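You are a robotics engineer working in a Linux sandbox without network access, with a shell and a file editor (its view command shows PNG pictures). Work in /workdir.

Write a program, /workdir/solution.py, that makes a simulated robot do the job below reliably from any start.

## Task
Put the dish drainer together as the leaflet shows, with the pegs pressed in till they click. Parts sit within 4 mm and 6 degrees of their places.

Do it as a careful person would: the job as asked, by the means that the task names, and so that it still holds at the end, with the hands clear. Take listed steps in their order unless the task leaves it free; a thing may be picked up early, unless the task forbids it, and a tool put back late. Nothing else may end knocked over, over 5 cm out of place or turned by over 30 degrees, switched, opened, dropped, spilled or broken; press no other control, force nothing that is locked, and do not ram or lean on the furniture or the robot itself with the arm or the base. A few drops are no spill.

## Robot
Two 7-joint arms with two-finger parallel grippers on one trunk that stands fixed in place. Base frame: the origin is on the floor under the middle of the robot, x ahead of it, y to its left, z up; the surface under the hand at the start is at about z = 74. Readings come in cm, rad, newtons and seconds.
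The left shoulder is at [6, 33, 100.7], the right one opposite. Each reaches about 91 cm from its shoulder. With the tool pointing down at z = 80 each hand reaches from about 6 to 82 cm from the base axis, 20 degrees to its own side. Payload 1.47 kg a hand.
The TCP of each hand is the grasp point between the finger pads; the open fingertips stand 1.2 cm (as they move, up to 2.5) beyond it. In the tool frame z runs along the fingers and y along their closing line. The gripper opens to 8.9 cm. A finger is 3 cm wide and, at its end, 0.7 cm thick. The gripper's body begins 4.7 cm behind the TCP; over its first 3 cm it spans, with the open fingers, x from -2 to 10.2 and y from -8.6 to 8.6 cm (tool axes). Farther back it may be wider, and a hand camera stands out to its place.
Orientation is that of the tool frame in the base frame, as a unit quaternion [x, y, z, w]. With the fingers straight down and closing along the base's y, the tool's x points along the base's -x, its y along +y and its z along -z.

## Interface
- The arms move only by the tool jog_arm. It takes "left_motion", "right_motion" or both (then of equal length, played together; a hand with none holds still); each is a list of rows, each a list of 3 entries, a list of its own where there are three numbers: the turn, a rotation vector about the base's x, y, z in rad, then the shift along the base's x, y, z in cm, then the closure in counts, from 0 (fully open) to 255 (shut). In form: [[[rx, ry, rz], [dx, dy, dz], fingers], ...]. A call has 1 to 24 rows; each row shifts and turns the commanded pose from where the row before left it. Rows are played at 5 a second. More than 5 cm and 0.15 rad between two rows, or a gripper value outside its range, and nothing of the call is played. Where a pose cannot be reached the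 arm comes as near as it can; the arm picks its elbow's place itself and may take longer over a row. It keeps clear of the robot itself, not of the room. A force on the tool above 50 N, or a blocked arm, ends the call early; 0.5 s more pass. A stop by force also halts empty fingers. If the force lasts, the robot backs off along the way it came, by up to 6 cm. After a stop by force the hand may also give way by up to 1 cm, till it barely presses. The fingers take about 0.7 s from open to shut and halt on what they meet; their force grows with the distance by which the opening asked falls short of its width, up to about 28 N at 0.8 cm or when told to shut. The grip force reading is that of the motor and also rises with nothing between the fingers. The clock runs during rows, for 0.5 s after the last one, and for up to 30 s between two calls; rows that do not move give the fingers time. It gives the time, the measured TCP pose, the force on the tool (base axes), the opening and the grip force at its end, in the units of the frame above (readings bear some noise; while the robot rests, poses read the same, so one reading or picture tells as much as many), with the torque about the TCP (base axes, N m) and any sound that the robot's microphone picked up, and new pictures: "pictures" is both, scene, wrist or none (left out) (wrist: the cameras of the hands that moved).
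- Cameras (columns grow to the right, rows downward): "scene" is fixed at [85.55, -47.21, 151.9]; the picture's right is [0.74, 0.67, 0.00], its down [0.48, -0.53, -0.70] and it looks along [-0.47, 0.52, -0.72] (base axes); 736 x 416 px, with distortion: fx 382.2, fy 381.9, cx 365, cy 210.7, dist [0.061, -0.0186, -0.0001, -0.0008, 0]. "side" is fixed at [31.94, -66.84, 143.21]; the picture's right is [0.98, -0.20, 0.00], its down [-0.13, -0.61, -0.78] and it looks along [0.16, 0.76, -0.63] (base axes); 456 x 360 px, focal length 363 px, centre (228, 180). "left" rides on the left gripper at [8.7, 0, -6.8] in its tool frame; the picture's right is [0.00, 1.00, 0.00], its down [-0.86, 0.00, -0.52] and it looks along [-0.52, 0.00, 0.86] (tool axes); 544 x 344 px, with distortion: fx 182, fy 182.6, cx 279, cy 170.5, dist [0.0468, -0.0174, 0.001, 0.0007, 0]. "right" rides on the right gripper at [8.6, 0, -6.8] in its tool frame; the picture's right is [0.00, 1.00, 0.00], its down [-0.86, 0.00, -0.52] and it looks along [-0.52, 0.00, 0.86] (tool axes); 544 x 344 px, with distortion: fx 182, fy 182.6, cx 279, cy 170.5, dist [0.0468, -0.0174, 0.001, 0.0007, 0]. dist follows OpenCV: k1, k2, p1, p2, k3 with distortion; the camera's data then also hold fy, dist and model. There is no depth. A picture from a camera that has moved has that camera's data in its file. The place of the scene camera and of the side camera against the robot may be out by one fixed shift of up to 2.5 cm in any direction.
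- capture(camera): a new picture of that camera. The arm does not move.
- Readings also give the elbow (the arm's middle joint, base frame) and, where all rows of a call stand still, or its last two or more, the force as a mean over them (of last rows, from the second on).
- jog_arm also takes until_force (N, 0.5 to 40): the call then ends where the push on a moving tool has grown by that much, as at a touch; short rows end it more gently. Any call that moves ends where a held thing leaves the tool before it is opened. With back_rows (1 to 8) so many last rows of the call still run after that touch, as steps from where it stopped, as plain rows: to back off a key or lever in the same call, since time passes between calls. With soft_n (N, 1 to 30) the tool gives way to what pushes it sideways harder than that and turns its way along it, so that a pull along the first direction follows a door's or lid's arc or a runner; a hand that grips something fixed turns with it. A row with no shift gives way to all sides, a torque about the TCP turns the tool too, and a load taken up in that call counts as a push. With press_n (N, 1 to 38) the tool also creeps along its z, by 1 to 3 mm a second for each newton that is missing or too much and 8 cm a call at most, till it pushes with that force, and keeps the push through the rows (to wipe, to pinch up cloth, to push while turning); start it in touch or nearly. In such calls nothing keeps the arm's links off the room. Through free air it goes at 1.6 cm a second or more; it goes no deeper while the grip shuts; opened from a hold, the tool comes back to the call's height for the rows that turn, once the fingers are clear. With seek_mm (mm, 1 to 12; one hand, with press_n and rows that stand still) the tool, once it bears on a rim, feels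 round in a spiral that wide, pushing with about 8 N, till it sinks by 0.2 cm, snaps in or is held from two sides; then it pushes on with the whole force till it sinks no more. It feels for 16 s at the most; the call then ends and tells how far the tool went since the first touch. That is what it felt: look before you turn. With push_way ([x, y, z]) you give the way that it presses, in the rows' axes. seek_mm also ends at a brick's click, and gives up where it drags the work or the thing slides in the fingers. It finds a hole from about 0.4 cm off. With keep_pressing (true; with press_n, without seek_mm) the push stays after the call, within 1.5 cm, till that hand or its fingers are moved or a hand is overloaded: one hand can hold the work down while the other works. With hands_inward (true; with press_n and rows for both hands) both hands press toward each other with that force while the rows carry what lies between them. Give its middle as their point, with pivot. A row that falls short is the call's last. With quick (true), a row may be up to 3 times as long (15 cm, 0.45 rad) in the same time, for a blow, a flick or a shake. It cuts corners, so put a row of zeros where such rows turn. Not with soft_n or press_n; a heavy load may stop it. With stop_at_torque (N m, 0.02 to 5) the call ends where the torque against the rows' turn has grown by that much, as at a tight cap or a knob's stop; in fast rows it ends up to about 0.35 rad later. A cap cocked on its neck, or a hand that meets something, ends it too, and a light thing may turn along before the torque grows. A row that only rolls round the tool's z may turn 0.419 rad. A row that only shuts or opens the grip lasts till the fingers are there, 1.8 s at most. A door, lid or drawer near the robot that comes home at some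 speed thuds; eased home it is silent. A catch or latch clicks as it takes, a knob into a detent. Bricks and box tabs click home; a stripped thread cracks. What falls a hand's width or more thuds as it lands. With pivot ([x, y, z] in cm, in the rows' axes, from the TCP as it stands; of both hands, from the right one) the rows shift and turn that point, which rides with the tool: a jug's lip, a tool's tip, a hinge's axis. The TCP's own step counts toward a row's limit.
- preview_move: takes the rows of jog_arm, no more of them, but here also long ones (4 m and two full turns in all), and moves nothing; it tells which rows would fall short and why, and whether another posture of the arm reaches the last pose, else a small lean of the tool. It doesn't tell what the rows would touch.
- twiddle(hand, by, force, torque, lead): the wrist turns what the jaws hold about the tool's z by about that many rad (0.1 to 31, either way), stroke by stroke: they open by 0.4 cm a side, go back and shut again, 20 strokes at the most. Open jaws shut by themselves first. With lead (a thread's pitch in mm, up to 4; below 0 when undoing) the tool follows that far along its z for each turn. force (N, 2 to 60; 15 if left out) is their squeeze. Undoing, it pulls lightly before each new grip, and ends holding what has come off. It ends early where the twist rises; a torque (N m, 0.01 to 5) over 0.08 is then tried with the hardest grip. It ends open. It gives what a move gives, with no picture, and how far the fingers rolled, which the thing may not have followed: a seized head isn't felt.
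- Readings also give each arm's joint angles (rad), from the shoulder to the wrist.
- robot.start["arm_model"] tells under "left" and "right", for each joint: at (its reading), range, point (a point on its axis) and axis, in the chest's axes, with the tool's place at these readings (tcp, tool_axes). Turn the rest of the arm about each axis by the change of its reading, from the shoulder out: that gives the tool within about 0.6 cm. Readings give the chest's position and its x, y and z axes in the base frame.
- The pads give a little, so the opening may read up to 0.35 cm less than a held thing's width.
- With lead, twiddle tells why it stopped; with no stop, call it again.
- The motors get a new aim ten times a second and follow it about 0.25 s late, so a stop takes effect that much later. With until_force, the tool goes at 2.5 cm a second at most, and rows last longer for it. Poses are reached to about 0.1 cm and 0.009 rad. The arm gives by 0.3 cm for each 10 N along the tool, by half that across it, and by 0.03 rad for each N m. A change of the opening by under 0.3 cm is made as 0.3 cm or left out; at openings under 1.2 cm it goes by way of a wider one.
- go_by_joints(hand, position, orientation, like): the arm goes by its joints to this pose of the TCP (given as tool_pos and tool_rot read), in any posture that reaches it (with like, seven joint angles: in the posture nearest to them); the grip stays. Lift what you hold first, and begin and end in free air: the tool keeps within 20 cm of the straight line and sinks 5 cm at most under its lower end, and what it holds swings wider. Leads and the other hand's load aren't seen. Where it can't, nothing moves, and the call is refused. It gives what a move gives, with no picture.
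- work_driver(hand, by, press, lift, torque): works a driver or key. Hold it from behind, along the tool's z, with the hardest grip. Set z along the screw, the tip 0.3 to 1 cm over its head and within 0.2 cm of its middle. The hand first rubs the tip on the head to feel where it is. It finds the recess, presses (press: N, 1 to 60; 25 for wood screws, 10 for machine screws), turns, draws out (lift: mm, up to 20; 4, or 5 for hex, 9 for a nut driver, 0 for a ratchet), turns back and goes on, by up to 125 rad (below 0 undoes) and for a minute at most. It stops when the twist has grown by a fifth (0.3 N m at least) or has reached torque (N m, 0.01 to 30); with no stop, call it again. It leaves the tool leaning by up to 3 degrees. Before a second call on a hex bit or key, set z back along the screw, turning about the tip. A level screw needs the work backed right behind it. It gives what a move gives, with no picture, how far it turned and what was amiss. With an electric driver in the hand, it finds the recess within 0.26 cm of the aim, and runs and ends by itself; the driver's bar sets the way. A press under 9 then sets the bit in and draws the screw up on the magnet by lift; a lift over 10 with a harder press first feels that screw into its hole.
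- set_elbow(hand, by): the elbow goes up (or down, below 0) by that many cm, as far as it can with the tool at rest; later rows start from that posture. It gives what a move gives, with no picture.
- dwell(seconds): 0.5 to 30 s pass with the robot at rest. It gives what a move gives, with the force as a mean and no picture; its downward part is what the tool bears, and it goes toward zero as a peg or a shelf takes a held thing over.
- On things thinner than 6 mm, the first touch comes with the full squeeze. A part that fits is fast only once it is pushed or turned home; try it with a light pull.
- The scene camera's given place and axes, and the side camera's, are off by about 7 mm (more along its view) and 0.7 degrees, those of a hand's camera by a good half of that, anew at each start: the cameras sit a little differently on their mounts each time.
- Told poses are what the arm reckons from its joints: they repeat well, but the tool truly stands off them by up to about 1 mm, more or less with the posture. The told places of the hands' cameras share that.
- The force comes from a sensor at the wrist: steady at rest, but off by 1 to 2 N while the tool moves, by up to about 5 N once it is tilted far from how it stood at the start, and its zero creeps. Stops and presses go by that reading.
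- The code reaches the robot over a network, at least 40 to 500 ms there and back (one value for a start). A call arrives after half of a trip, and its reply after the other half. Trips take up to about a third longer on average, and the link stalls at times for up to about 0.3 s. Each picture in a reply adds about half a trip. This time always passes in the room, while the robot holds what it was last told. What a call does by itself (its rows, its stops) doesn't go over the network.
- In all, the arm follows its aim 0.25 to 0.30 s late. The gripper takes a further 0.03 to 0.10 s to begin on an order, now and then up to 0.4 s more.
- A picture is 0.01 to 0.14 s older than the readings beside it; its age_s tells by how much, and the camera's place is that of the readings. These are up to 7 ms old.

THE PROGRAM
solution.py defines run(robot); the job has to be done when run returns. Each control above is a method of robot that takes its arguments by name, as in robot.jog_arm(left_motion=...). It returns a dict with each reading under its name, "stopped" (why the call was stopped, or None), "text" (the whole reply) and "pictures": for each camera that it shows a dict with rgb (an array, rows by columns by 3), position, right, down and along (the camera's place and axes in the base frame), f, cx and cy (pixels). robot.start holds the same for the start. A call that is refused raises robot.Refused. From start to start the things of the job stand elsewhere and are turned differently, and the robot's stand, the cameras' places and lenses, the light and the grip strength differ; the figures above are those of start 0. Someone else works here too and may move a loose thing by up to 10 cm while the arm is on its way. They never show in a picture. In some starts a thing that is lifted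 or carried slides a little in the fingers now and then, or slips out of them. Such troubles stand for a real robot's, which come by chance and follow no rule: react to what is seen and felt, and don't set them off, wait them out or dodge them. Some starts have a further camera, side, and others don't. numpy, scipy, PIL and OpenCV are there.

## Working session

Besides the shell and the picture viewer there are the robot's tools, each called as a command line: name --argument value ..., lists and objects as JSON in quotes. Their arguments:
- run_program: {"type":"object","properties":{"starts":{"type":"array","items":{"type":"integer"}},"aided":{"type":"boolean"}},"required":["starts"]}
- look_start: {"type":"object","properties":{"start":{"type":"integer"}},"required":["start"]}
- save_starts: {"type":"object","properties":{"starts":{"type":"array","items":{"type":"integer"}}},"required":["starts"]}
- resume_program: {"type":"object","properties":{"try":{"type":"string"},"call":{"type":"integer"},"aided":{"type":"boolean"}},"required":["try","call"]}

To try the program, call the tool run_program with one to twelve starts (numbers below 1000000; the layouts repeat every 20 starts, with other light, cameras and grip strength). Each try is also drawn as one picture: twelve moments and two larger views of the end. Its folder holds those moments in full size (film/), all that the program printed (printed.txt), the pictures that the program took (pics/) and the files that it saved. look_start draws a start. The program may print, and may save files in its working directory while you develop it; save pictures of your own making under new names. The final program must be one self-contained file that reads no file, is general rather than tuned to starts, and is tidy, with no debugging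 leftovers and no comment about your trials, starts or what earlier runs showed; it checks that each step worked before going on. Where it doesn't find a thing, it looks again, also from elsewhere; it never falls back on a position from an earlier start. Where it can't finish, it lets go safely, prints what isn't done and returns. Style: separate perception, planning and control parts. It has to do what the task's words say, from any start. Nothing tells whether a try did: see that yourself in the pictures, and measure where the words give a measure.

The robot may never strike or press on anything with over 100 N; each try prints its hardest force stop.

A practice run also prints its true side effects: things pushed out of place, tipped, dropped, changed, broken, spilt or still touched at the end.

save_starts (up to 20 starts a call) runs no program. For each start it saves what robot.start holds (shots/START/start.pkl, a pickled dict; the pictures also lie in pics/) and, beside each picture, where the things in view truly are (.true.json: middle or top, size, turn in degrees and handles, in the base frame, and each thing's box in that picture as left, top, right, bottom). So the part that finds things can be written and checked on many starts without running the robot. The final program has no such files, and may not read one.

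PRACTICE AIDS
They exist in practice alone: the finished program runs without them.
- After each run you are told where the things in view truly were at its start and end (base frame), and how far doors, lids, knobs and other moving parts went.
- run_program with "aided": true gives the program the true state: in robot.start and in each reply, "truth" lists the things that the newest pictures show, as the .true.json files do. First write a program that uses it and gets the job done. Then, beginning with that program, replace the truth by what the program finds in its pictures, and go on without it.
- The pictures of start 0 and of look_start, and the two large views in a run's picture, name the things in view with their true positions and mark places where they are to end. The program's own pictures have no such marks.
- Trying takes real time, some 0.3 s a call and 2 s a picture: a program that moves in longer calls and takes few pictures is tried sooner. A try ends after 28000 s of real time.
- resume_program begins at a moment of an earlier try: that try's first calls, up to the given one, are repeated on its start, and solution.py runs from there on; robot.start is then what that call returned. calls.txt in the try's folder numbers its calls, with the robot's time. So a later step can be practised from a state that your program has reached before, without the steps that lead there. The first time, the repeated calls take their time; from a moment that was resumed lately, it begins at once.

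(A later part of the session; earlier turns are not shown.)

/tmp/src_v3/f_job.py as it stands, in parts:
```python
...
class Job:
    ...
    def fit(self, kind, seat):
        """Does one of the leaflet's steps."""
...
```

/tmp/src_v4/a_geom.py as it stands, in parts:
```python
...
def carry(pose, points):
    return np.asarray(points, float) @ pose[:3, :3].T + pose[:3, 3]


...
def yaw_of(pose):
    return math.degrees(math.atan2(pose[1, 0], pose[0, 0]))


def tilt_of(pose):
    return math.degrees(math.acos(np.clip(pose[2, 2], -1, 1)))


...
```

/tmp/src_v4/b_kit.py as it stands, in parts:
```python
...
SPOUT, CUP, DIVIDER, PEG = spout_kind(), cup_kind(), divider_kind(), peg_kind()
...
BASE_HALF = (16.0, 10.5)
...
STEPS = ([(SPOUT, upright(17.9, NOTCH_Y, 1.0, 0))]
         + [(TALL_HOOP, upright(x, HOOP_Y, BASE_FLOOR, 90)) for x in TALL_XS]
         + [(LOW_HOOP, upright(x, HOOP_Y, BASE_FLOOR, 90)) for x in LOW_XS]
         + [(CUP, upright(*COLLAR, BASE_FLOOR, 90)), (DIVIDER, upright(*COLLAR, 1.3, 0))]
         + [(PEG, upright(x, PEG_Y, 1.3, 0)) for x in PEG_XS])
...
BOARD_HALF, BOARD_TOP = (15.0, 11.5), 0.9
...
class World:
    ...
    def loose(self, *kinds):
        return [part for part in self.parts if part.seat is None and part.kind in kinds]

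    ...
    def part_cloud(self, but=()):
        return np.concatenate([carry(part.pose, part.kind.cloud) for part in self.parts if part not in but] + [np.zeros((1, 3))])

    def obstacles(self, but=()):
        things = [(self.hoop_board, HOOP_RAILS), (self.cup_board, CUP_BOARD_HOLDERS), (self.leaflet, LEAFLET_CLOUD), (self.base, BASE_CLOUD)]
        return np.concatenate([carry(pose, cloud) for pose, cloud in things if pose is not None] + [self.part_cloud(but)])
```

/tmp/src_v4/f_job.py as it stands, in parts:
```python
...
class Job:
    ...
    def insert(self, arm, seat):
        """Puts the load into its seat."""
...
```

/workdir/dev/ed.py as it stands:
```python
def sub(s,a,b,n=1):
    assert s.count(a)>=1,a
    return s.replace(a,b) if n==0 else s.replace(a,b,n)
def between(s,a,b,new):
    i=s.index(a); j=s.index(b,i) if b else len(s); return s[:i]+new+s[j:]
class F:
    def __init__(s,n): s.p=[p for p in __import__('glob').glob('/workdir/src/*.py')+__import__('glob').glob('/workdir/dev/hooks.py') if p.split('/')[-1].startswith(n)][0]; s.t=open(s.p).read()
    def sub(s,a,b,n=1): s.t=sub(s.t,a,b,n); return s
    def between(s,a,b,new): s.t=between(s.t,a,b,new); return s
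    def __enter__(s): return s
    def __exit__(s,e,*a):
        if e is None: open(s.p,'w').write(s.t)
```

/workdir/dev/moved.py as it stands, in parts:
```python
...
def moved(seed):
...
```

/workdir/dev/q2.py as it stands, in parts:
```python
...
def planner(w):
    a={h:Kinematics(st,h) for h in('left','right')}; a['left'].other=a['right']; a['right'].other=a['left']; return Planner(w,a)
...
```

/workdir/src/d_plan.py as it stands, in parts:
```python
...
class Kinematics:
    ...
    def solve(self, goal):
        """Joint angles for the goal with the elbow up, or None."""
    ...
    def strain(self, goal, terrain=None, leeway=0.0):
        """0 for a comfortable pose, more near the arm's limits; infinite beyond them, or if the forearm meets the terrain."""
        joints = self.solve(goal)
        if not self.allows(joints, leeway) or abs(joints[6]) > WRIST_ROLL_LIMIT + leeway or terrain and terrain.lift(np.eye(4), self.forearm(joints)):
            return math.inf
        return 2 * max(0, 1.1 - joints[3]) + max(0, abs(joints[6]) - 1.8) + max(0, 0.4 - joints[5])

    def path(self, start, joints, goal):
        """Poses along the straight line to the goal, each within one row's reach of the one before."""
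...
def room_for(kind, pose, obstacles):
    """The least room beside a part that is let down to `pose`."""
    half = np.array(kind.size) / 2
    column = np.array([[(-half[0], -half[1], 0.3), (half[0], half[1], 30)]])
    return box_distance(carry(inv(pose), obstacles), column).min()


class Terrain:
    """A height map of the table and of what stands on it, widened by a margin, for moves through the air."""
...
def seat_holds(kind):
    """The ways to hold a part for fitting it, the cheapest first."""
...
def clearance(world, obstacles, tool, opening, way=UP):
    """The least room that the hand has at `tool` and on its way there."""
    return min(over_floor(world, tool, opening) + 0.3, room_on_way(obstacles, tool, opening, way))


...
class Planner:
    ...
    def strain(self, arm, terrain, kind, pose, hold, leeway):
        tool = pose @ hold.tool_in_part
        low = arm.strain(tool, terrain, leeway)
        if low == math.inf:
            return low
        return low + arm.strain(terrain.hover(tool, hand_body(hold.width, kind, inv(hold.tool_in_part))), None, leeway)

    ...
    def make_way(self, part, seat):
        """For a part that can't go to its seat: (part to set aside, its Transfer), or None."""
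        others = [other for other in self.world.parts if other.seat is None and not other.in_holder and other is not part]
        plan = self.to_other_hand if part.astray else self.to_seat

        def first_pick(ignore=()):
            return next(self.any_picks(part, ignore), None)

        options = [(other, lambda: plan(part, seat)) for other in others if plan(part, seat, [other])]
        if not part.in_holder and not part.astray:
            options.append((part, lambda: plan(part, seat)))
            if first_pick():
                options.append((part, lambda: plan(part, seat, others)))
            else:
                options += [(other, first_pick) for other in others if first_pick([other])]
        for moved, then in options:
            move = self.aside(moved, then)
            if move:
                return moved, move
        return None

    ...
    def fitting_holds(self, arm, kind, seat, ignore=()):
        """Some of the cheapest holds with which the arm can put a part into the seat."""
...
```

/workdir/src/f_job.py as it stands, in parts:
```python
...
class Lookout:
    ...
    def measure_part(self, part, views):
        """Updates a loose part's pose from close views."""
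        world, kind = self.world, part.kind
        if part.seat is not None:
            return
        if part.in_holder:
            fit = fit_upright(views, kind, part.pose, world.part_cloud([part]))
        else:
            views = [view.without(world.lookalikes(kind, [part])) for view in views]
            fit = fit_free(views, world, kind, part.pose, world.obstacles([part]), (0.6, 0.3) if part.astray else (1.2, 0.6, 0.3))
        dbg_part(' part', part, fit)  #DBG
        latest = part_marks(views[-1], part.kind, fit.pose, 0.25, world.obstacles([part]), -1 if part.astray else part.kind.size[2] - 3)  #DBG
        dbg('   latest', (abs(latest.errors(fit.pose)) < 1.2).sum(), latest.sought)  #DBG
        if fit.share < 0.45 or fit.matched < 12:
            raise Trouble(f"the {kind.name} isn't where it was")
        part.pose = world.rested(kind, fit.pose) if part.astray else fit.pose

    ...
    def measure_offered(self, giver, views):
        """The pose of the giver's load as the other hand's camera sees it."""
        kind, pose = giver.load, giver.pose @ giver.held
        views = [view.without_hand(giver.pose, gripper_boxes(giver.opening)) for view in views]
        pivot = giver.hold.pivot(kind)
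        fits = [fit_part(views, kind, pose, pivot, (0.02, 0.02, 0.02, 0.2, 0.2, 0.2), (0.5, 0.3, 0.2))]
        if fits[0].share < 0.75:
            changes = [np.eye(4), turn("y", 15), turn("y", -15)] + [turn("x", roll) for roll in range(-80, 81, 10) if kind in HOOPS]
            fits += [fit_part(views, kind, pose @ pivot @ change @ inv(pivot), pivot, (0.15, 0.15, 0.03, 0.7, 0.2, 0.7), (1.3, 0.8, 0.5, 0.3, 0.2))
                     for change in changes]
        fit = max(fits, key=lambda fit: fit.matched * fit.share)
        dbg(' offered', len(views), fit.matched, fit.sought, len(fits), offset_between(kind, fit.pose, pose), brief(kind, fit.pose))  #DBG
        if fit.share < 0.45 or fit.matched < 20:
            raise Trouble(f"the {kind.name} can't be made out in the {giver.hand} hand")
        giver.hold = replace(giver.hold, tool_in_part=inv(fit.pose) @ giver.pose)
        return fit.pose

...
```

```bash
cd /workdir/dev && export OMP_NUM_THREADS=1 && cat > plotw.py <<'EOF'
from moved import *
def draw(w,S=6):
    im=np.full((100*S,140*S,3),255,np.uint8)
    px=lambda p:(int((70-p[1])*S),int((100-p[0])*S))
    def poly(pose,h,c): cv2.polylines(im,[np.array([px(carry(pose,(a*h[0],b*h[1],0))) for a,b in((1,1),(1,-1),(-1,-1),(-1,1))])],True,c,1)
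    poly(w.base,BASE_HALF,(0,0,0)); poly(w.cup_board,BOARD_HALF,(0,100,200)); poly(w.hoop_board,BOARD_HALF,(0,100,200))
    for p in w.parts:
        for q in carry(p.pose,p.kind.cloud): cv2.circle(im,px(q),1,{SPOUT:(0,0,255),CUP:(0,160,0)}.get(p.kind,(200,0,0)),-1)
    for y in(33,-33): cv2.circle(im,px((6,y)),5,(0,0,0),-1)
    return im
if __name__=='__main__':
    ims=[draw(moved(int(a)),5) for a in sys.argv[1:]]
    while len(ims)%2: ims.append(ims[0]*0)
    cv2.imwrite('/tmp/a.png',np.vstack([np.hstack(ims[i:i+2]) for i in range(0,len(ims),2)]))
EOF
python3 plotw.py 312 330 363 375 307 360
```

```text
(no output)
```

View /tmp/a.png

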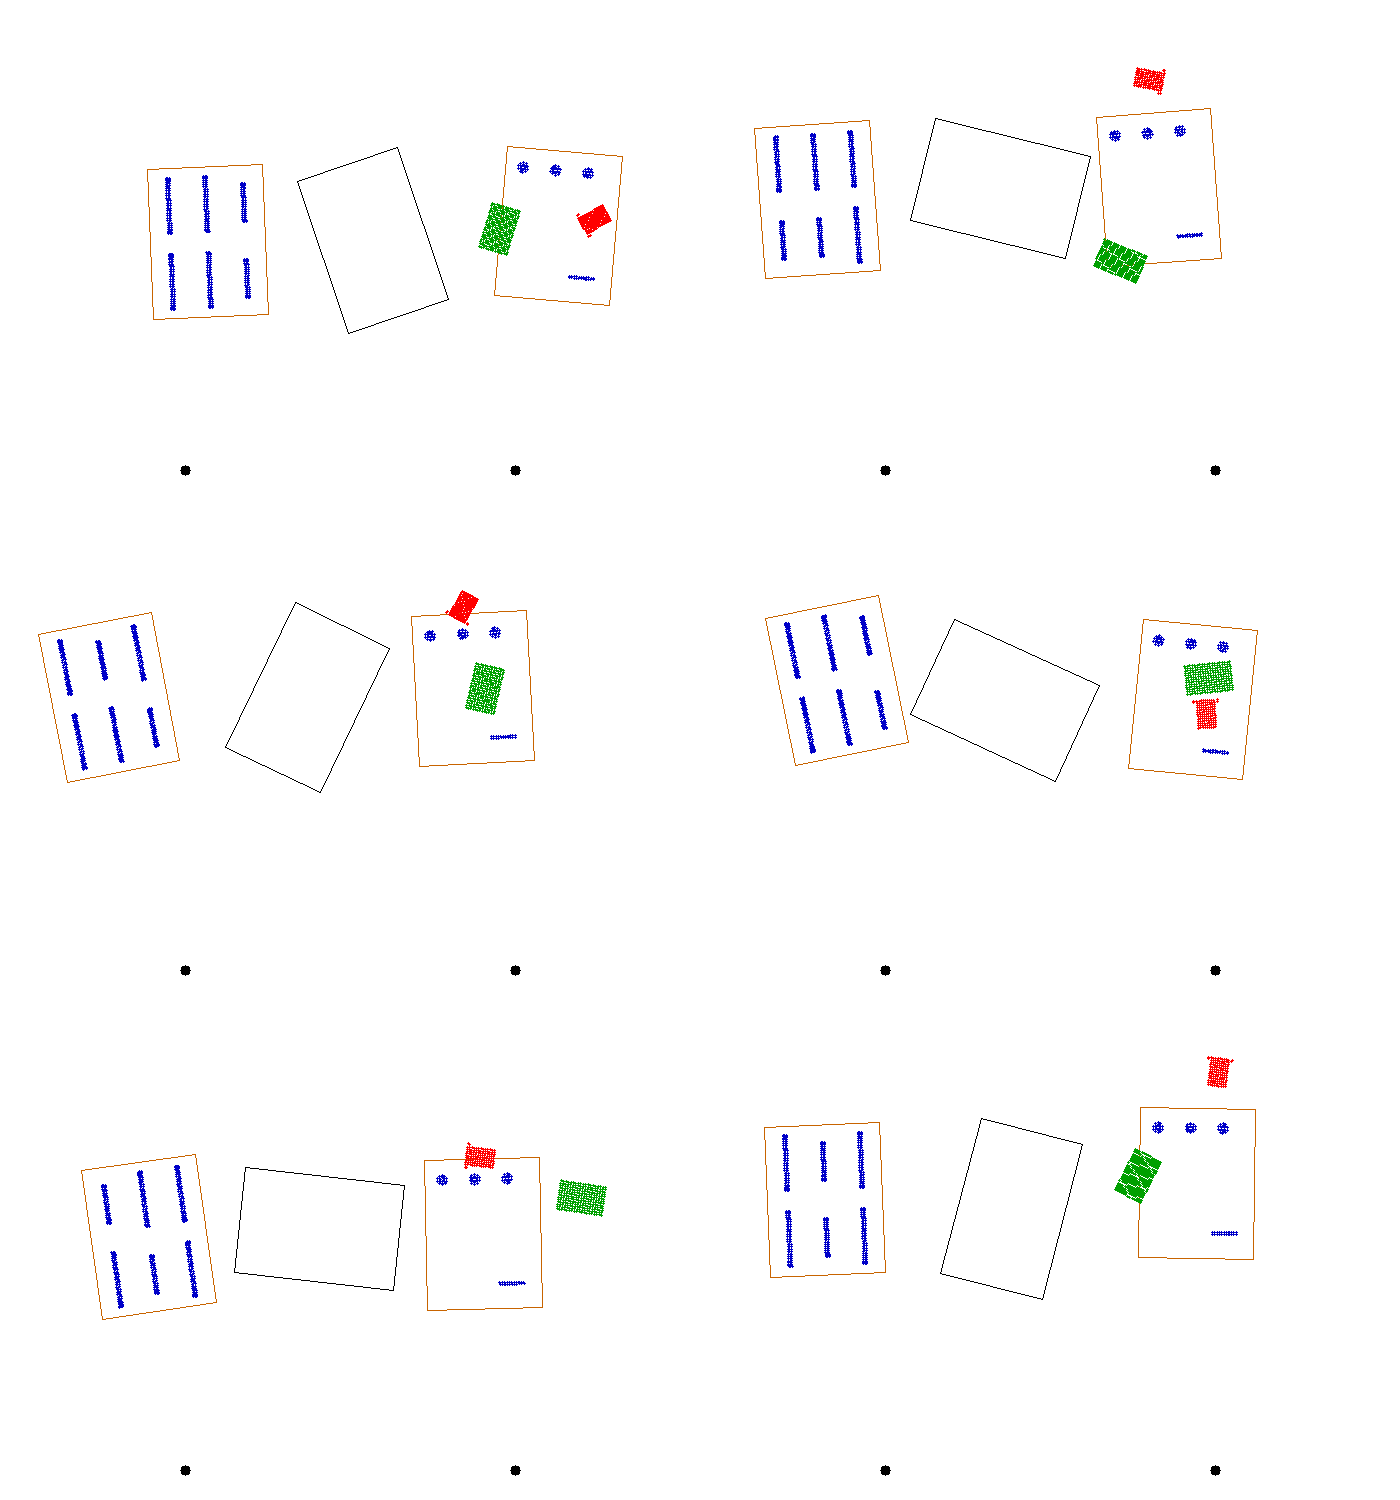

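```bash
cd /workdir/dev && export OMP_NUM_THREADS=1 && cat > /tmp/x.py <<'EOF'
import sys; sys.path.insert(0,'/workdir/dev')
from moved import *
for s in (312,375):
    w=moved(s); P=planner(w); seat=STEPS[0][1]; t=w.base@seat
    print(s,w.base[:2,3],yaw_of(w.base),'seat',t[:3,3],'leaflet',w.leaflet[:2,3], 'room',room_for(SPOUT,t,w.part_cloud()))
    for h,arm in P.arms.items():
        print(h,len(P.fitting_holds(arm,SPOUT,seat,w.loose(SPOUT))))
        ob=w.obstacles(w.loose(SPOUT)); T=Terrain(w,w.loose(SPOUT))
        for hold in seat_holds(SPOUT)[::3]:
            tool=t@hold.tool_in_part; j=arm.solve(tool)
            print('   ',round(180-tilt_of(tool)),round(yaw_of(tool)),round(clearance(w,ob,tool,hold.release),2),None if j is None else j.round(1),arm.strain(tool),arm.strain(tool,T))
EOF
python3 /tmp/x.py | grep -v None | head -70
```

```text
312 [51.9 -4.6] 18.727813653615698 seat [70.6 -4.1 75. ] leaflet [71.4 -5.4] room 23.36763602654567
left 0
    10 -161 0.0 [ 0.6  1.2  0.   0.7 -0.1  1.1 -2.2] inf inf
    10 -161 0.0 [ 0.6  1.2  0.   0.7 -0.1  1.1 -2.2] inf inf
    10 19 0.0 [ 0.6  1.2  0.   0.7 -0.1  1.1  0.9] inf inf
    20 -161 0.0 [ 0.6  1.1  0.   1.  -0.4  0.9 -2. ] 0.4154359292090446 0.4154359292090446
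    30 -161 0.0 [ 0.6  1.   0.   1.2 -0.6  0.7 -1.8] 0 0
    38 -161 0.0 [ 0.6  1.   0.   1.2 -0.9  0.7 -1.5] 0 0
right 0
    0 -161 0.0 [ 0.4  1.1  0.   0.8 -0.   1.2 -3. ] inf inf
    0 -161 0.0 [ 0.4  1.1  0.   0.8 -0.   1.2 -3. ] inf inf
    10 -161 0.0 [ 0.4  0.9  0.   1.2 -0.   0.8 -3. ] inf inf
    10 -161 0.0 [ 0.4  0.9  0.   1.2 -0.   0.8 -3. ] inf inf
    0 19 0.0 [ 0.4  1.1  0.   0.8 -0.   1.2  0.1] 0.5836438748229986 0.5836438748229986
    10 19 0.0 [ 0.4  0.9  0.   1.2 -0.   0.8  0.1] 0 0
    20 -161 0.0 [ 0.4  0.8  0.   1.5 -0.1  0.5 -3. ] inf inf
    30 -161 0.0 [ 0.4  0.8  0.   1.7 -0.3  0.2 -2.8] inf inf
    38 -161 0.0 [ 0.3  0.8  0.   1.7 -1.   0.  -2.1] inf inf
375 [60.  9.] 65.40707478476989 seat [72.4 23.  75. ] leaflet [82.   7.9] room 9.57869710879885
left 24
    0 -115 0.7 [ 0.1  0.9  0.   1.2  0.   1.  -1.9] 0.0543723744082627 0.0543723744082627
    0 -115 0.7 [ 0.1  0.9  0.   1.2  0.   1.  -1.9] 0.05437282526187981 0.05437282526187981
    10 -115 0.77 [ 0.2  0.9  0.   1.3 -0.2  0.9 -1.7] 0 0
    10 65 0.57 [0.1 1.  0.  1.1 0.2 1.1 1.1] 0.03181170591838933 0.03181170591838933
    10 -115 0.77 [ 0.2  0.9  0.   1.3 -0.2  0.9 -1.7] 0 0
    0 65 0.7 [0.1 0.9 0.  1.2 0.  1.  1.3] 0 0
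    10 65 0.77 [ 0.2  0.9  0.   1.3 -0.2  0.9  1.5] 0 0
    20 -115 0.74 [ 0.2  0.9  0.   1.3 -0.4  0.9 -1.5] 0 0
    20 -115 0.77 [ 0.   1.1  0.   0.9  0.3  1.3 -2.1] 0.6995770296862278 0.6995770296862278
    20 65 0.67 [0.  1.1 0.  0.9 0.3 1.3 1.1] 0.4018467510212722 0.4018467510212722
    30 -115 0.48 [-0.   1.3  0.   0.6  0.5  1.5 -2.1] inf inf
    30 -115 0.6 [ 0.3  0.9  0.   1.3 -0.7  0.9 -1.3] 0 0
    30 -115 0.89 [-0.   1.3  0.   0.5  0.5  1.6 -2.1] inf inf
    30 65 0.33 [-0.   1.3  0.   0.5  0.5  1.6  1. ] inf inf
    38 -115 0.0 [ 0.3  0.9  0.   1.3 -0.8  1.  -1.2] 0 0
right 0
```

```bash
cd /workdir && export OMP_NUM_THREADS=1 PYTHONPATH=dev && python3 - <<'EOF'
from ed import F
with F('d_') as f:
    f.sub("""            if first_pick():
                options.append((part, lambda: plan(part, seat, others)))
            else:
                options += [(other, first_pick) for other in others if first_pick([other])]
""","""            if not first_pick():
                options += [(other, first_pick) for other in others if first_pick([other])]
            elif not plan(part, seat, others):
                options.append((part, lambda: plan(part, seat, others)))
""")
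with F('f_') as f:
    f.sub("if fit.share < 0.45 or fit.matched < 20:","if fit.share < 0.45 or fit.matched < 12:")
EOF
./build.sh; cd dev; timeout 400 python3 moved.py 375 376; cat ../src/c_perception.py | head -c 28000
```

```text
# ====================================================================================== perception

WORK_AREA = ((28.0, -55.0), (78.0, 62.0))   # where the base and the boards are sought

# A hue is (greenness, warmth), made from ln green/red and ln green/blue. Sun and shade change the warmth alone.
HUE_AXES = np.array([[0.8, 0.6], [-0.6, 0.8]], np.float32)


def ramp(values, low, high):
    return np.clip((values - low) / (high - low), 0, 1)


def over_grain(values):
    return values - 2 * np.median(values)


@dataclass
class Camera:
    """What has been learnt about a hand's camera."""
    mount: np.ndarray = field(default_factory=lambda: np.eye(4))    # its true pose in the frame of its told pose
    table: np.ndarray = field(default_factory=lambda: np.zeros(3))  # hue and brightness of the table in its pictures
    calibrated: bool = False


class View:
    """A picture from a hand's camera, with the pose that it was taken from."""

    def __init__(self, picture, tool, opening, camera):
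        axes = np.c_[picture["right"], picture["down"], picture["along"]]
        self.told = frame(Rotation.from_matrix(axes).as_matrix(), picture["position"])
        self.camera = camera
        self.focal = np.array([picture["f"], picture.get("fy", picture["f"])])
        self.centre = np.array([picture["cx"], picture["cy"]])
        self.distortion = picture.get("dist", (0, 0, 0, 0, 0))
        self.rgb = cv2.GaussianBlur(picture["rgb"].astype(np.float32), (0, 0), 0.6)
        self.light = cv2.GaussianBlur(130 * (picture["rgb"] / np.float32(130)) ** 2.2, (0, 0), 0.6)
        self.grey = np.log(self.rgb.mean(axis=2) + 8)
        red, green, blue = np.moveaxis(np.log(self.rgb + 4), -1, 0)
        self.hue = np.stack([green - red, green - blue], -1) @ HUE_AXES.T
        self.tool = tool
        self.free = np.pad(np.ones(np.array(self.grey.shape) - 4, np.uint8), 2)     # 1 where the picture is of use
        self.free = self.without_hand(tool, gripper_boxes(opening)[:17]).free
        self.shades = {}

    @property
    def eye(self):
        return (self.told @ self.camera.mount)[:3, 3]

    def moved(self, change):
        view = copy.copy(self)
        view.told = change @ self.told
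        return view

    def without_solids(self, solids):
        """The view with some convex things, given by their corners, left out."""
        view, covered = copy.copy(self), np.zeros_like(self.free)
        for corners in solids:
            if carry(inv(self.told), corners)[:, 2].max() > 0:
                cv2.fillConvexPoly(covered, cv2.convexHull(np.clip(self.project(corners), -3000, 3000).astype(np.int32)), 1)
        view.free = self.free * (1 - cv2.dilate(covered, np.ones((5, 5), np.uint8)))
        return view

    def without_hand(self, tool, boxes):
        return self.without_solids([carry(tool, grid(*box.T)) for box in boxes])

    def without(self, points):
        """The view with the things at these points left out."""
        view = copy.copy(self)
        view.free = self.free.copy()
        for (u, v), scale in zip(np.clip(self.project(points), -3000, 3000), self.scale(points)):
            cv2.circle(view.free, (round(u), round(v)), math.ceil(min(0.33 * scale, 12)), 0, -1)
        return view

    def shade(self, name):
        key = (name, *self.camera.table)
        if key not in self.shades:
            self.shades[key] = self.likeness(name)
        return self.shades[key]

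    def likeness(self, name):
        """How much each pixel looks like the named stuff, from 0 to 1."""
        greener, warmer = np.moveaxis(self.hue - self.camera.table[:2], -1, 0)
        smooth, lighter = cv2.GaussianBlur(greener, (0, 0), 1.0), self.grey - self.camera.table[2]
        neutral = ramp(abs(smooth + 0.11), 0.08, 0.05) * ramp(abs(warmer), 0.33, 0.23)
        return {"green": lambda: ramp(1.1 * greener - 0.2 * warmer, 0.09, 0.29) * ramp(0.6 * greener + 0.8 * warmer, 0.12, 0.32),
                "wood": lambda: ramp(warmer, 0.18, 0.3) * ramp(greener, 0.18, 0.06) * ramp(lighter, -0.7, -0.4),
                "table": lambda: ramp(abs(smooth), 0.07, 0.04) * ramp(abs(warmer), 0.33, 0.23) * ramp(lighter, -0.9, -0.6),
                "base": lambda: neutral * ramp(lighter, -0.8, -0.6),
                "paper": lambda: neutral * ramp(lighter, -0.1, 0.25),
                "metal": lambda: ramp(smooth, -0.03, -0.07) * ramp(warmer, 0.26, 0.12),
                "chrome": lambda: ramp(over_grain(self.whiter(7)), 0, 0.2) ** 0.6 * ramp(warmer, 0.34, 0.2),
                "cream": lambda: ramp(self.whiter(61), 0.2, 0.4) * ramp(warmer, 0.34, 0.2)}[name]().astype(np.float32)

    def whiter(self, width):
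        """By how much things narrower than `width` pixels are whiter than what surrounds them."""
        return cv2.morphologyEx(np.log(self.rgb.min(axis=2) + 15), cv2.MORPH_TOPHAT, cv2.getStructuringElement(cv2.MORPH_ELLIPSE, (width, width)))

    def scale(self, points):
        """Pixels to the cm at the points."""
        return self.focal[0] / np.maximum(carry(inv(self.told @ self.camera.mount), points)[:, 2], 1.0)

    def project(self, points, mount=None):
        local = carry(inv(self.told @ (self.camera.mount if mount is None else mount)), points)
        x, y = np.moveaxis(local[..., :2] / np.maximum(local[..., 2:], 0.3), -1, 0)
        k1, k2, p1, p2, k3 = self.distortion
        r = np.minimum(x * x + y * y, 3.6)
        gain = 1 + r * (k1 + r * (k2 + r * k3))
        bent = np.stack([x * gain + 2 * p1 * x * y + p2 * (r + 2 * x * x), y * gain + p1 * (r + 2 * y * y) + 2 * p2 * x * y], -1)
        return bent * self.focal + self.centre

    @staticmethod
    def sample(image, pixels):
        if image.ndim == 3:
            return np.stack([View.sample(layer, pixels) for layer in np.moveaxis(image, -1, 0)], -1)
        return ndimage.map_coordinates(image, np.moveaxis(pixels, -1, 0)[::-1], order=1, mode="nearest", output=np.float32)

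    def shows(self, points, cloud=None, margin=0.5):
        """Which points lie in the picture, hidden neither by the hand nor by a cloud of surface points."""
        seen = self.sample(self.free, self.project(points)) > 0.99
        if cloud is not None and len(cloud) and seen.any():
            rays, others = points[seen] - self.eye, cloud - self.eye
            lengths = norm(rays, axis=1)[:, None]
            along = (rays / lengths) @ others.T
            across = (others ** 2).sum(axis=1) - along ** 2
            seen[seen] = ~((across < margin ** 2) & (along > 0) & (along < lengths - 0.3)).any(axis=1)
        return seen


def peaks(rows):
    """Where each row of values has its maximum, between the samples; nan for a maximum at an end."""
    k = rows.argmax(axis=1)
    inner = np.clip(k, 1, rows.shape[1] - 2)
    before, at, after = (rows[np.arange(len(rows)), inner + d] for d in (-1, 0, 1))
    return np.where(k == inner, k + 0.5 * (before - after) / np.minimum(before - 2 * at + after, -1e-9), np.nan)


def square_to(vectors):
    return unit(vectors[:, ::-1] * (1, -1))


# ------------------------------------------------------------------------ fitting a model to pictures

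@dataclass
class Marks:
    """Points of a model that were looked for in one view. Each is to lie on a line of the picture."""
    view: View
    points: np.ndarray          # in the model's frame
    pixels: np.ndarray          # a pixel on the line; nan where none was found
    normals: np.ndarray         # across the line
    noise: float                # in pixels

    def __post_init__(self):
        found = np.isfinite(self.pixels[:, 0])
        self.sought = len(found)
        self.points, self.pixels, self.normals = self.points[found], self.pixels[found], self.normals[found]

    def errors(self, pose, mount=None):
        return ((self.view.project(carry(pose, self.points), mount) - self.pixels) * self.normals).sum(axis=1)


@dataclass
class Fit:
    pose: np.ndarray
    sought: int
    matched: int
    doubt: np.ndarray           # standard deviations of the turn and of the shift, in the model's frame

    @property
    def share(self):
        return self.matched / max(self.sought, 1)


def solve(misfit, state, spread):
    """Robust least squares, with `spread` as the deviations from zero that are to be expected of the state."""
    for _ in range(6):
        errors = misfit(state)
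        slopes = np.stack([(misfit(state + 1e-4 * step) - errors) / 1e-4 for step in np.eye(len(state))], axis=1)
        weights = 1 / (1 + (errors / max(1.0, 1.5 * np.median(abs(errors)) if len(errors) else 0)) ** 2)
        normal = slopes.T @ (slopes * weights[:, None]) + np.diag(spread ** -2.0)
        state = state - np.linalg.solve(normal, slopes.T @ (weights * errors) + state / spread ** 2)
    return state, np.sqrt(np.diag(inv(normal)))


def adjust(pose, sight, spread, reaches):
    """Moves a model till it matches the pictures. `sight(pose, reach)` gives the Marks found within `reach` cm."""
    state = np.zeros(6)
    for reach in reaches:
        marks = sight(pose @ nudge(state), reach)
        state, doubt = solve(lambda x: np.concatenate([m.errors(pose @ nudge(x)) / m.noise for m in marks] + [[]]),
                             state, np.array(spread))
    pose = pose @ nudge(state)
    return Fit(pose, sum(m.sought for m in marks), sum(int((abs(m.errors(pose)) < 1.2).sum()) for m in marks), doubt)


# ---------------------------------------------------------------------------------------- the base

def bore_marks(view, base, bores, reach, cloud=None):
    """The dark bores of the sockets, each as two marks."""
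    step, places = 0.06, []
    bores = [k for k, seen in zip(bores, view.shows(carry(base, BORES[bores]), cloud, 0.8)) if seen]
    for k in bores:
        inner, slack = round(1.9 * BORE_RADII[k] / step), round(reach / step)
        ticks = np.arange(-inner - slack, inner + slack + 1) * step
        offsets = grid(ticks, ticks, (0,)).reshape(len(ticks), len(ticks), 3)
        patch = view.sample(view.grey, view.project(carry(base, BORES[k] + offsets)))
        radius = norm(offsets, axis=2)[slack:-slack, slack:-slack]
        bright, disc = np.clip((radius - BORE_RADII[k]) / 0.25 + 0.5, 0, 1), radius <= inner * step
        match = cv2.matchTemplate(patch, ((bright - bright[disc].mean()) * disc / disc.sum()).astype(np.float32), cv2.TM_CCORR)
        i, j = np.unravel_index(match.argmax(), match.shape)
        window = patch[i:i + len(disc), j:j + len(disc)][disc]
        clear = match[i, j] > 0.02 and np.corrcoef(window, bright[disc])[0, 1] > 0.7
        places.append(BORES[k] + np.r_[peaks(np.stack([match[:, j], match[i]])) - slack, 0] * (step if clear else np.nan))
    pixels = view.project(carry(base, np.reshape(places, (-1, 3))))
    return Marks(view, np.repeat(BORES[bores], 2, axis=0), np.repeat(pixels, 2, axis=0), np.tile(np.eye(2), (len(bores), 1)), 0.4)


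def level_profiles(view, image, pose, lines, ticks):
    """Profiles of an image across the level lines of a model, and the lines' normals in the picture."""
    points, out = lines[:, 0], lines[:, 1]
    along = np.cross(UP, out)
    samples = points[:, None, None] + ticks[:, None, None] * out[:, None, None] + span(-0.4, 0.4, 0.2)[:, None] * along[:, None, None]
    tangents = view.project(carry(pose, points + 0.1 * along)) - view.project(carry(pose, points))
    return view.sample(image, view.project(carry(pose, samples))).mean(axis=2), square_to(tangents)


def rim_marks(view, base, reach, cloud=None):
    """The light top faces of the rim and of the collar."""
    step, side = 0.04, 8
    lines = BASE_LINES[view.shows(carry(base, BASE_LINES[:, 0]), cloud, 0.7)]
    slack = round(reach / step)
    profiles, normals = level_profiles(view, view.grey, base, lines, np.arange(-slack - side, slack + side + 1) * step)
    rise, fall = profiles[:, side:-side] - profiles[:, :-2 * side], profiles[:, side:-side] - profiles[:, 2 * side:]
    ridge = np.minimum(rise, fall) + 0.25 * (rise + fall)
    offsets = np.where(np.minimum(rise, fall).max(axis=1) > 0.03, (peaks(ridge) - slack) * step, np.nan)
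    return Marks(view, lines[:, 0], view.project(carry(base, lines[:, 0] + offsets[:, None] * lines[:, 1])), normals, 1.5)


def fit_base(views, base, bores, cloud, load, reaches):
    """Fits the base's pose. `cloud` and `load` (in the tool frame) are points on the things that may hide some of it."""
    clouds = [cloud if load is None else np.r_[cloud, carry(view.tool, load)] for view in views]

    def sight(pose, reach):
        return ([bore_marks(view, pose, bores, reach, hiding) for view, hiding in zip(views, clouds)]
                + [rim_marks(view, pose, reach, hiding) for view, hiding in zip(views, clouds)])

    return adjust(base, sight, (0.002, 0.002, 0.05, 1.0, 1.0, 0.08), reaches)


def calibrate(views, base):
    """Learns a camera's mount from views of the empty base. Gives the base's pose, or None."""
    spread = np.array([0.01, 0.01, 0.01, 0.5, 0.5, 1.0, 0.002, 0.002, 0.1, 2.0, 2.0, 0.3])
    state, camera = np.zeros(12), views[0].camera
    camera.mount = np.eye(4)

    def misfit(x):
        return np.concatenate([m.errors(base @ nudge(x[6:]), nudge(x[:6])) / m.noise for m in marks])

    for reach in (1.0, 0.6, 0.3):
        marks = [bore_marks(view, base @ nudge(state[6:]), range(len(BORES)), reach) for view in views]
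        state, doubt = solve(misfit, state, spread)
        camera.mount = nudge(state[:6])
    if (abs(misfit(state)) < 2).sum() < 80:
        return None
    dbg('calib', len(misfit(state)) // 2, np.median(abs(misfit(state))) * 0.4, state, doubt[:6], doubt[11])  #DBG
    camera.calibrated = True
    return base @ nudge(state[6:])


# ------------------------------------------------------------------------------ the boards and parts

STEP = 0.5      # pixels between the samples of a profile


def profiles_across(view, image, pixels, normals, ticks):
    """An image's values along the normals, averaged a little along the line."""
    along = normals[:, ::-1] * (1, -1)
    samples = pixels[:, None, None] + ticks[:, None, None] * normals[:, None, None] + np.array([-1.0, 0, 1])[:, None] * along[:, None, None]
    return view.sample(image, samples).mean(axis=2)


def edge_marks(view, pose, points, normals, reach, shade, noise):
    """Where the picture has an edge near each point, with the named shade (or anything) on its inner side."""
    places = carry(pose, points)
    pixels, reaches = view.project(places), np.maximum(reach * view.scale(places), 1.5)[:, None]
    side, slack = 4, math.ceil(reaches.max(initial=1) / STEP) + 1
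    ticks = np.arange(-slack - side, slack + side + 1) * STEP
    colours, light = (profiles_across(view, image, pixels, normals, ticks) for image in (view.rgb, view.light))
    worth, change = (norm(rows[:, side + 2:2 - side] - rows[:, side - 2:-2 - side], axis=2) for rows in (colours, light))
    worth /= 20 + colours[:, side:-side].mean(axis=2)
    if shade:
        inside = profiles_across(view, view.shade(shade), pixels, normals, ticks)
        worth *= ramp(inside[:, :-2 * side] - inside[:, 2 * side:], 0.1, 0.6)
    worth = np.minimum(worth, 0.3 + 0.1 * worth) * ramp(abs(ticks[side:-side]) / reaches, 3.0, 0) * (abs(ticks[side:-side]) <= reaches)
    near = abs(np.arange(worth.shape[1]) - worth.argmax(axis=1)[:, None]) <= 3
    offsets = np.where(worth.max(axis=1) > 0.04, (peaks(change * near) - slack) * STEP, np.nan)
    return Marks(view, points, pixels + offsets[:, None] * normals, normals, noise)


def fit_board(views, board, cloud=None):
    def sight(pose, reach):
        marks = []
        for view in views:
            points, out = np.moveaxis(BOARD_EDGES[view.shows(carry(pose, BOARD_EDGES[:, 0]), cloud)], 1, 0)
            facing = ((carry(inv(pose), view.eye) - points) * out).sum(axis=1) > 0
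            points = points - facing[:, None] * BOARD_TOP * UP
            pixels = view.project(carry(pose, points))
            normals = square_to(view.project(carry(pose, points + 0.1 * np.cross(UP, out))) - pixels)
            normals *= np.sign(((view.project(carry(pose, points + 0.1 * out)) - pixels) * normals).sum(axis=1))[:, None]
            marks.append(edge_marks(view, pose, points, normals, reach, "wood", 1.0))
        return marks

    return adjust(board, sight, (0.002, 0.002, 0.1, 2.0, 2.0, 0.05), (1.6, 0.8, 0.4))


def outline(view, kind, pose):
    """Points of a solid part that lie on its outline in the picture, and the outline's outward normals."""
    hulls, points, normals = [], [], []
    for piece in kind.pieces:
        pixels = view.project(carry(pose, piece))
        order = cv2.convexHull(pixels.astype(np.float32), returnPoints=False)[:, 0]
        corners, sides = pixels[order], pixels[np.roll(order, -1)] - pixels[order]
        outward = square_to(sides)
        outward *= np.sign(((corners - corners.mean(axis=0)) * outward).sum())
        ends = np.cumsum(norm(sides, axis=1))
        stations = np.linspace(0, ends[-1], int(np.clip(ends[-1] / 2.5, 8, 80)), endpoint=False)
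        k = np.searchsorted(ends, stations)
        back = ((ends[k] - stations) / np.maximum(norm(sides[k], axis=1), 1e-9))[:, None]
        hulls.append((corners, outward))
        points.append(back * piece[order[k]] + (1 - back) * piece[np.roll(order, -1)[k]])
        normals.append(outward[k])
    points, normals = np.concatenate(points), np.concatenate(normals)
    outer = np.ones(len(points), bool)
    for beyond, (corners, outward) in itertools.product((0.7, 2.0), hulls):
        probes = view.project(carry(pose, points)) + beyond * normals
        outer &= (((probes[:, None] - corners) * outward).sum(axis=2) > 0).any(axis=1)
    return points[outer], normals[outer]


def wire_marks(view, kind, pose, reach, cloud, above):
    """A chrome wire shows as a strip, as wide as the wire, in which the picture is restless and has the colour of metal."""
    wire = kind.pieces[0]
    keep = view.shows(carry(pose, wire), cloud, 0.6) & (wire[:, 2] > above)
    tangents = np.gradient(view.project(carry(pose, wire)), axis=0)
    scale = view.scale(carry(pose, wire))
    keep &= norm(tangents, axis=1) > 0.1 * scale
    points, normals, scale = wire[keep], square_to(tangents[keep]), scale[keep, None]
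    pixels, half, reaches = view.project(carry(pose, points)), WIRE_RADIUS * scale, np.maximum(reach * scale, 1.5)
    slack = math.ceil(reaches.max(initial=1) / STEP) + 1
    side = math.ceil((half.max(initial=1) + 4) / STEP)
    ticks = np.arange(-slack - side, slack + side + 1) * STEP
    colours = profiles_across(view, view.rgb, pixels, normals, ticks)
    change = norm(np.gradient(colours, STEP, axis=1), axis=2) / (20 + colours.mean(axis=2))
    beyond = abs(np.arange(-side, side + 1) * STEP) - half
    inside, rim, beside = (weights / weights.sum(axis=1, keepdims=True)
                           for weights in (ramp(beyond, 0.5, -0.5), np.exp(-beyond ** 2 / 1.2), np.exp(-(beyond - 2.8) ** 2 / 1.2)))
    cues = ((change / (change + 0.05), rim - beside), (profiles_across(view, view.shade("metal"), pixels, normals, ticks), 0.15 * (inside - beside)))
    worth = sum(np.einsum("nok,nk->no", np.lib.stride_tricks.sliding_window_view(rows, 2 * side + 1, axis=1), weights) for rows, weights in cues)
    worth *= view.sample(view.free, pixels[:, None] + ticks[side:-side, None] * normals[:, None])
    offsets = abs(ticks[side:-side])
    best = (worth * ramp(offsets / reaches, 4.0, 0) * (offsets <= reaches)).argmax(axis=1)
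    near = abs(np.arange(worth.shape[1]) - best[:, None]) <= 2
    found = np.where(worth[np.arange(len(best)), best] > 0.1, (peaks(np.where(near, worth, 0)) - slack) * STEP, np.nan)
    return Marks(view, points, pixels + found[:, None] * normals, normals, 1.0)


def part_marks(view, kind, pose, reach, cloud=None, above=-1.0):
    """Marks on a part, leaving out its foot up to the height `above`."""
    if kind in HOOPS:
        return wire_marks(view, kind, pose, reach, cloud, max(above, 0.1))
    points, normals = outline(view, kind, pose)
    seen = view.shows(carry(pose, points), cloud, 0.4) & (points[:, 2] > above)
    return edge_marks(view, pose, points[seen], normals[seen], reach, None if kind is DIVIDER else "green", 1.0)


def fit_part(views, kind, pose, pivot, spread, reaches, cloud=None, above=-1.0):
    """Fits a part's pose. `spread` is how far it may turn about, and shift along, the axes of the frame `pivot` in it."""
    def sight(pivot_pose, reach):
        marks = [part_marks(view, kind, pivot_pose @ inv(pivot), reach, cloud, above) for view in views]
        for mark in marks:
            mark.points = carry(inv(pivot), mark.points)
        return marks

    fit = adjust(pose @ pivot, sight, spread, reaches)
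    fit.pose = fit.pose @ inv(pivot)
    if kind is PEG:     # its spin doesn't show, so that stays as it was
        fit.pose = fit.pose @ turn("z", -yaw_of(inv(pose) @ fit.pose))
    return fit


def likelier(expected, *others):
    """The fit near the expected pose, unless another one is clearly better."""
    best = max(others, key=lambda fit: fit.matched * fit.share)
    return best if best.matched * best.share > 1.4 * expected.matched * expected.share + 3 else expected


def fit_upright(views, kind, pose, cloud):
    """Fits a part that stands in its holder or its seat, where it can lean, and slide along a slot."""
    above = {PEG: 1.7, DIVIDER: 3.0}.get(kind, kind.size[2] - 2.6 if kind in HOOPS else 0.2)
    spread = np.array((0.015, 0.015, 0.001, 0.08, 0.08, 0.03) if kind is PEG else (0.015, 0.003, 0.006, 0.08, 0.08, 0.03))
    wide = spread * ((5, 5, 1, 1, 1, 1) if kind is PEG else (5, 1, 1, 8, 1, 1))
    return likelier(fit_part(views, kind, pose, np.eye(4), spread, (0.5, 0.25), cloud, above),
                    fit_part(views, kind, pose, np.eye(4), wide, (1.3, 0.9, 0.5, 0.25), cloud, above))


def fit_free(views, world, kind, pose, cloud, reaches=(1.2, 0.6, 0.3)):
    """Fits a part that rests freely, in whatever attitude."""
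    pivot = shift(*kind.middle)
    fit = fit_part(views, kind, pose, pivot, (0.1, 0.1, 0.2, 0.8, 0.8, 0.5), reaches, cloud)
    floor = world.floor(carry(fit.pose, kind.cloud[kind.cloud[:, 2] == 0] * 0.9))
    if kind in (CUP, SPOUT) and tilt_of(fit.pose) < 4 and abs(fit.pose[2, 3] - floor.max()) < 0.5:
        x, y, _ = carry(fit.pose, kind.middle)
        flat = fit_part(views, kind, upright(x, y, floor.max(), yaw_of(fit.pose)), pivot, (0.001, 0.001, 0.1, 0.5, 0.5, 0.01), (0.3, 0.2), cloud)
        if flat.share > 0.85 * fit.share:
            return flat
    return fit


def offset_between(kind, a, b):
    """The farthest that any point of a part lies apart in two poses."""
    return distances(carry(a, kind.core), carry(b, kind.core)).max() if kind is PEG else norm(carry(a, kind.core) - carry(b, kind.core), axis=1).max()


def fit_in_hand(own, others, kind, held, pivot, cloud):
    """Fits a part's pose in the tool frame, in which the views are given too.

    The hand's own view tells small errors best. A slide between the pads shows only from the side, in the other views.
    """
    rolls = kind in HOOPS
    spread = np.array((0.012 if rolls else 0.003, 0.012, 0.003, 0.06, 0.05, 0.05))
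    expected = fit_part([own], kind, held, pivot, spread, (0.25, 0.2), cloud)
    if not others and expected.share > 0.5:
        return expected
    wide = spread * (10 if rolls else 1, 10, 1, 10, 1, 10)

    def fits_from(changes):
        return [fit_part([own, *others], kind, held @ pivot @ change @ inv(pivot), pivot, wide, reaches, cloud)
                for change in changes for reaches in ((1.3, 0.8, 0.5, 0.3, 0.2), (0.4, 0.3, 0.2))]

    fits = fits_from([shift(x, 0, z) for x, z in ((0, 0), (1, 0), (-1, 0), (0, 1), (0, -1))])
    if max(fit.share for fit in fits) < 0.7:
        fits += fits_from([turn("y", pitch) for pitch in (12, -12, 24, -24)] + [turn("x", roll) for roll in range(-70, 71, 10) if rolls])
    best = max(fits, key=lambda fit: fit.matched * fit.share)
    unmoved = fit_part([own, *others], kind, expected.pose, pivot, spread / 3, (0.2,), cloud)
    dbg_fits(held, kind, expected, unmoved, best)  #DBG
    clearly_better = best.share > max(0.55, unmoved.share + 0.13) and best.matched > unmoved.matched + 4
    return best if clearly_better and offset_between(kind, best.pose, expected.pose) > 0.2 else expected


# ----------------------------------------------------------------------------- searching the table

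class Survey:
    """What some views show over an area of the table, as level maps, in which to search for shapes."""

    def __init__(self, views, table, low, high, step, margin):
        self.views, self.table, self.step, self.margin = views, table, step, math.ceil(margin / step)
        self.low = np.array(low, float) - self.margin * step
        self.shape = tuple(np.ceil((np.array(high) - low) / step).astype(int) + 2 * self.margin + 1)
        self.cells = self.low + step * np.moveaxis(np.indices(self.shape), 0, -1)
        self.maps = {}

    def level(self, shade, height):
        """From -1 to 1: how much the views agree on the shade there. A green thing has to show in all of them."""
        if (shade, height) not in self.maps:
            points = np.dstack([self.cells, np.full(self.shape, self.table + height)])
            pixels = [view.project(points) for view in self.views]
            seen = np.array([view.sample(view.free, at) > 0.99 for view, at in zip(self.views, pixels)])
            values = np.array([view.sample(view.shade(shade), at) for view, at in zip(self.views, pixels)])
            count = seen.sum(axis=0)
            mean = (values * seen).sum(axis=0) / np.maximum(count, 1)
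            if shade == "green":
                mean = np.where(count > 1, 0.3 * mean + 0.7 * np.where(seen, values, 1).min(axis=0), 0)
            self.maps[shade, height] = np.where(count > 0, 2 * mean - 1, 0).astype(np.float32)
        return self.maps[shade, height]

    def search(self, probes, yaws, count=1, apart=5.0):
        """The best (score, pose) for a shape given as (shade, points, weight); the poses' z is the table's."""
        size = np.array(self.shape) - 2 * self.margin
        scores = np.zeros((len(yaws), *size), np.float32)
        for (shade, points, weight), (score, yaw) in itertools.product(probes, zip(scores, yaws)):
            for i, j, k in np.rint(carry(turn("z", yaw), points) / self.step).astype(int) + (self.margin, self.margin, 0):
                score += weight / len(points) * self.level(shade, k * self.step)[i:i + size[0], j:j + size[1]]
        cells, found = self.cells[self.margin:-self.margin, self.margin:-self.margin], []
        for _ in range(count):
            k, i, j = np.unravel_index(scores.argmax(), scores.shape)
            found.append((float(scores[k, i, j]), upright(*cells[i, j], self.table, yaws[k])))
            scores[:, norm(cells - cells[i, j], axis=2) < apart] = -9
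        return found


def learn_table(views, table):
    """Sets the camera's table colour: the greenest of the common colours in the work area."""
    points = grid(span(WORK_AREA[0][0], WORK_AREA[1][0], 1), span(WORK_AREA[0][1], WORK_AREA[1][1], 1), (table,))
    colours = np.concatenate([view.sample(cv2.blur(np.dstack([view.hue, view.grey]), (3, 3)), view.project(points[view.shows(points)]))
                              for view in views])
    counts, edges = np.histogram(colours[:, 0], bins=80, range=(-0.4, 0.4))
    counts = ndimage.gaussian_filter1d(counts.astype(float), 1.5)
    common = (counts == ndimage.maximum_filter1d(counts, 5)) & (counts > 0.25 * counts.max())
    views[0].camera.table = np.median(colours[abs(colours[:, 0] - edges[:-1][common][-1]) < 0.03], axis=0)


def rectangle_probes(shade, half, height):
    def band(offset, z):
        return rectangle_marks((0, 0), np.add(half, offset), z, 0.5, 2.0)[:, 0]

    inside = np.r_[band(-1.0, height), band(-3.5, height), band(-7.0, height)]
    return [(shade, inside, 1.0), (shade, band(1.5, hTraceback (most recent call last):
  File "<string>", line 1, in <module>
    import solution
  File "/workdir/solution.py", line 12, in <module>
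    import cv2
ModuleNotFoundError: No module named 'cv2'
Traceback (most recent call last):
  File "/workdir/dev/moved.py", line 1, in <module>
    from gen import *
  File "/workdir/dev/gen.py", line 2, in <module>
    exec(''.join(open('/workdir/'+f).read() for f in ['src/a_geom.py','src/b_kit.py','src/d_plan.py','dev/truthworld.py']))
    ~~~~^^^^^^^^^^^^^^^^^^^^^^^^^^^^^^^^^^^^^^^^^^^^^^^^^^^^^^^^^^^^^^^^^^^^^^^^^^^^^^^^^^^^^^^^^^^^^^^^^^^^^^^^^^^^^^^^^^^
  File "<string>", line 12, in <module>
ModuleNotFoundError: No module named 'cv2'
```

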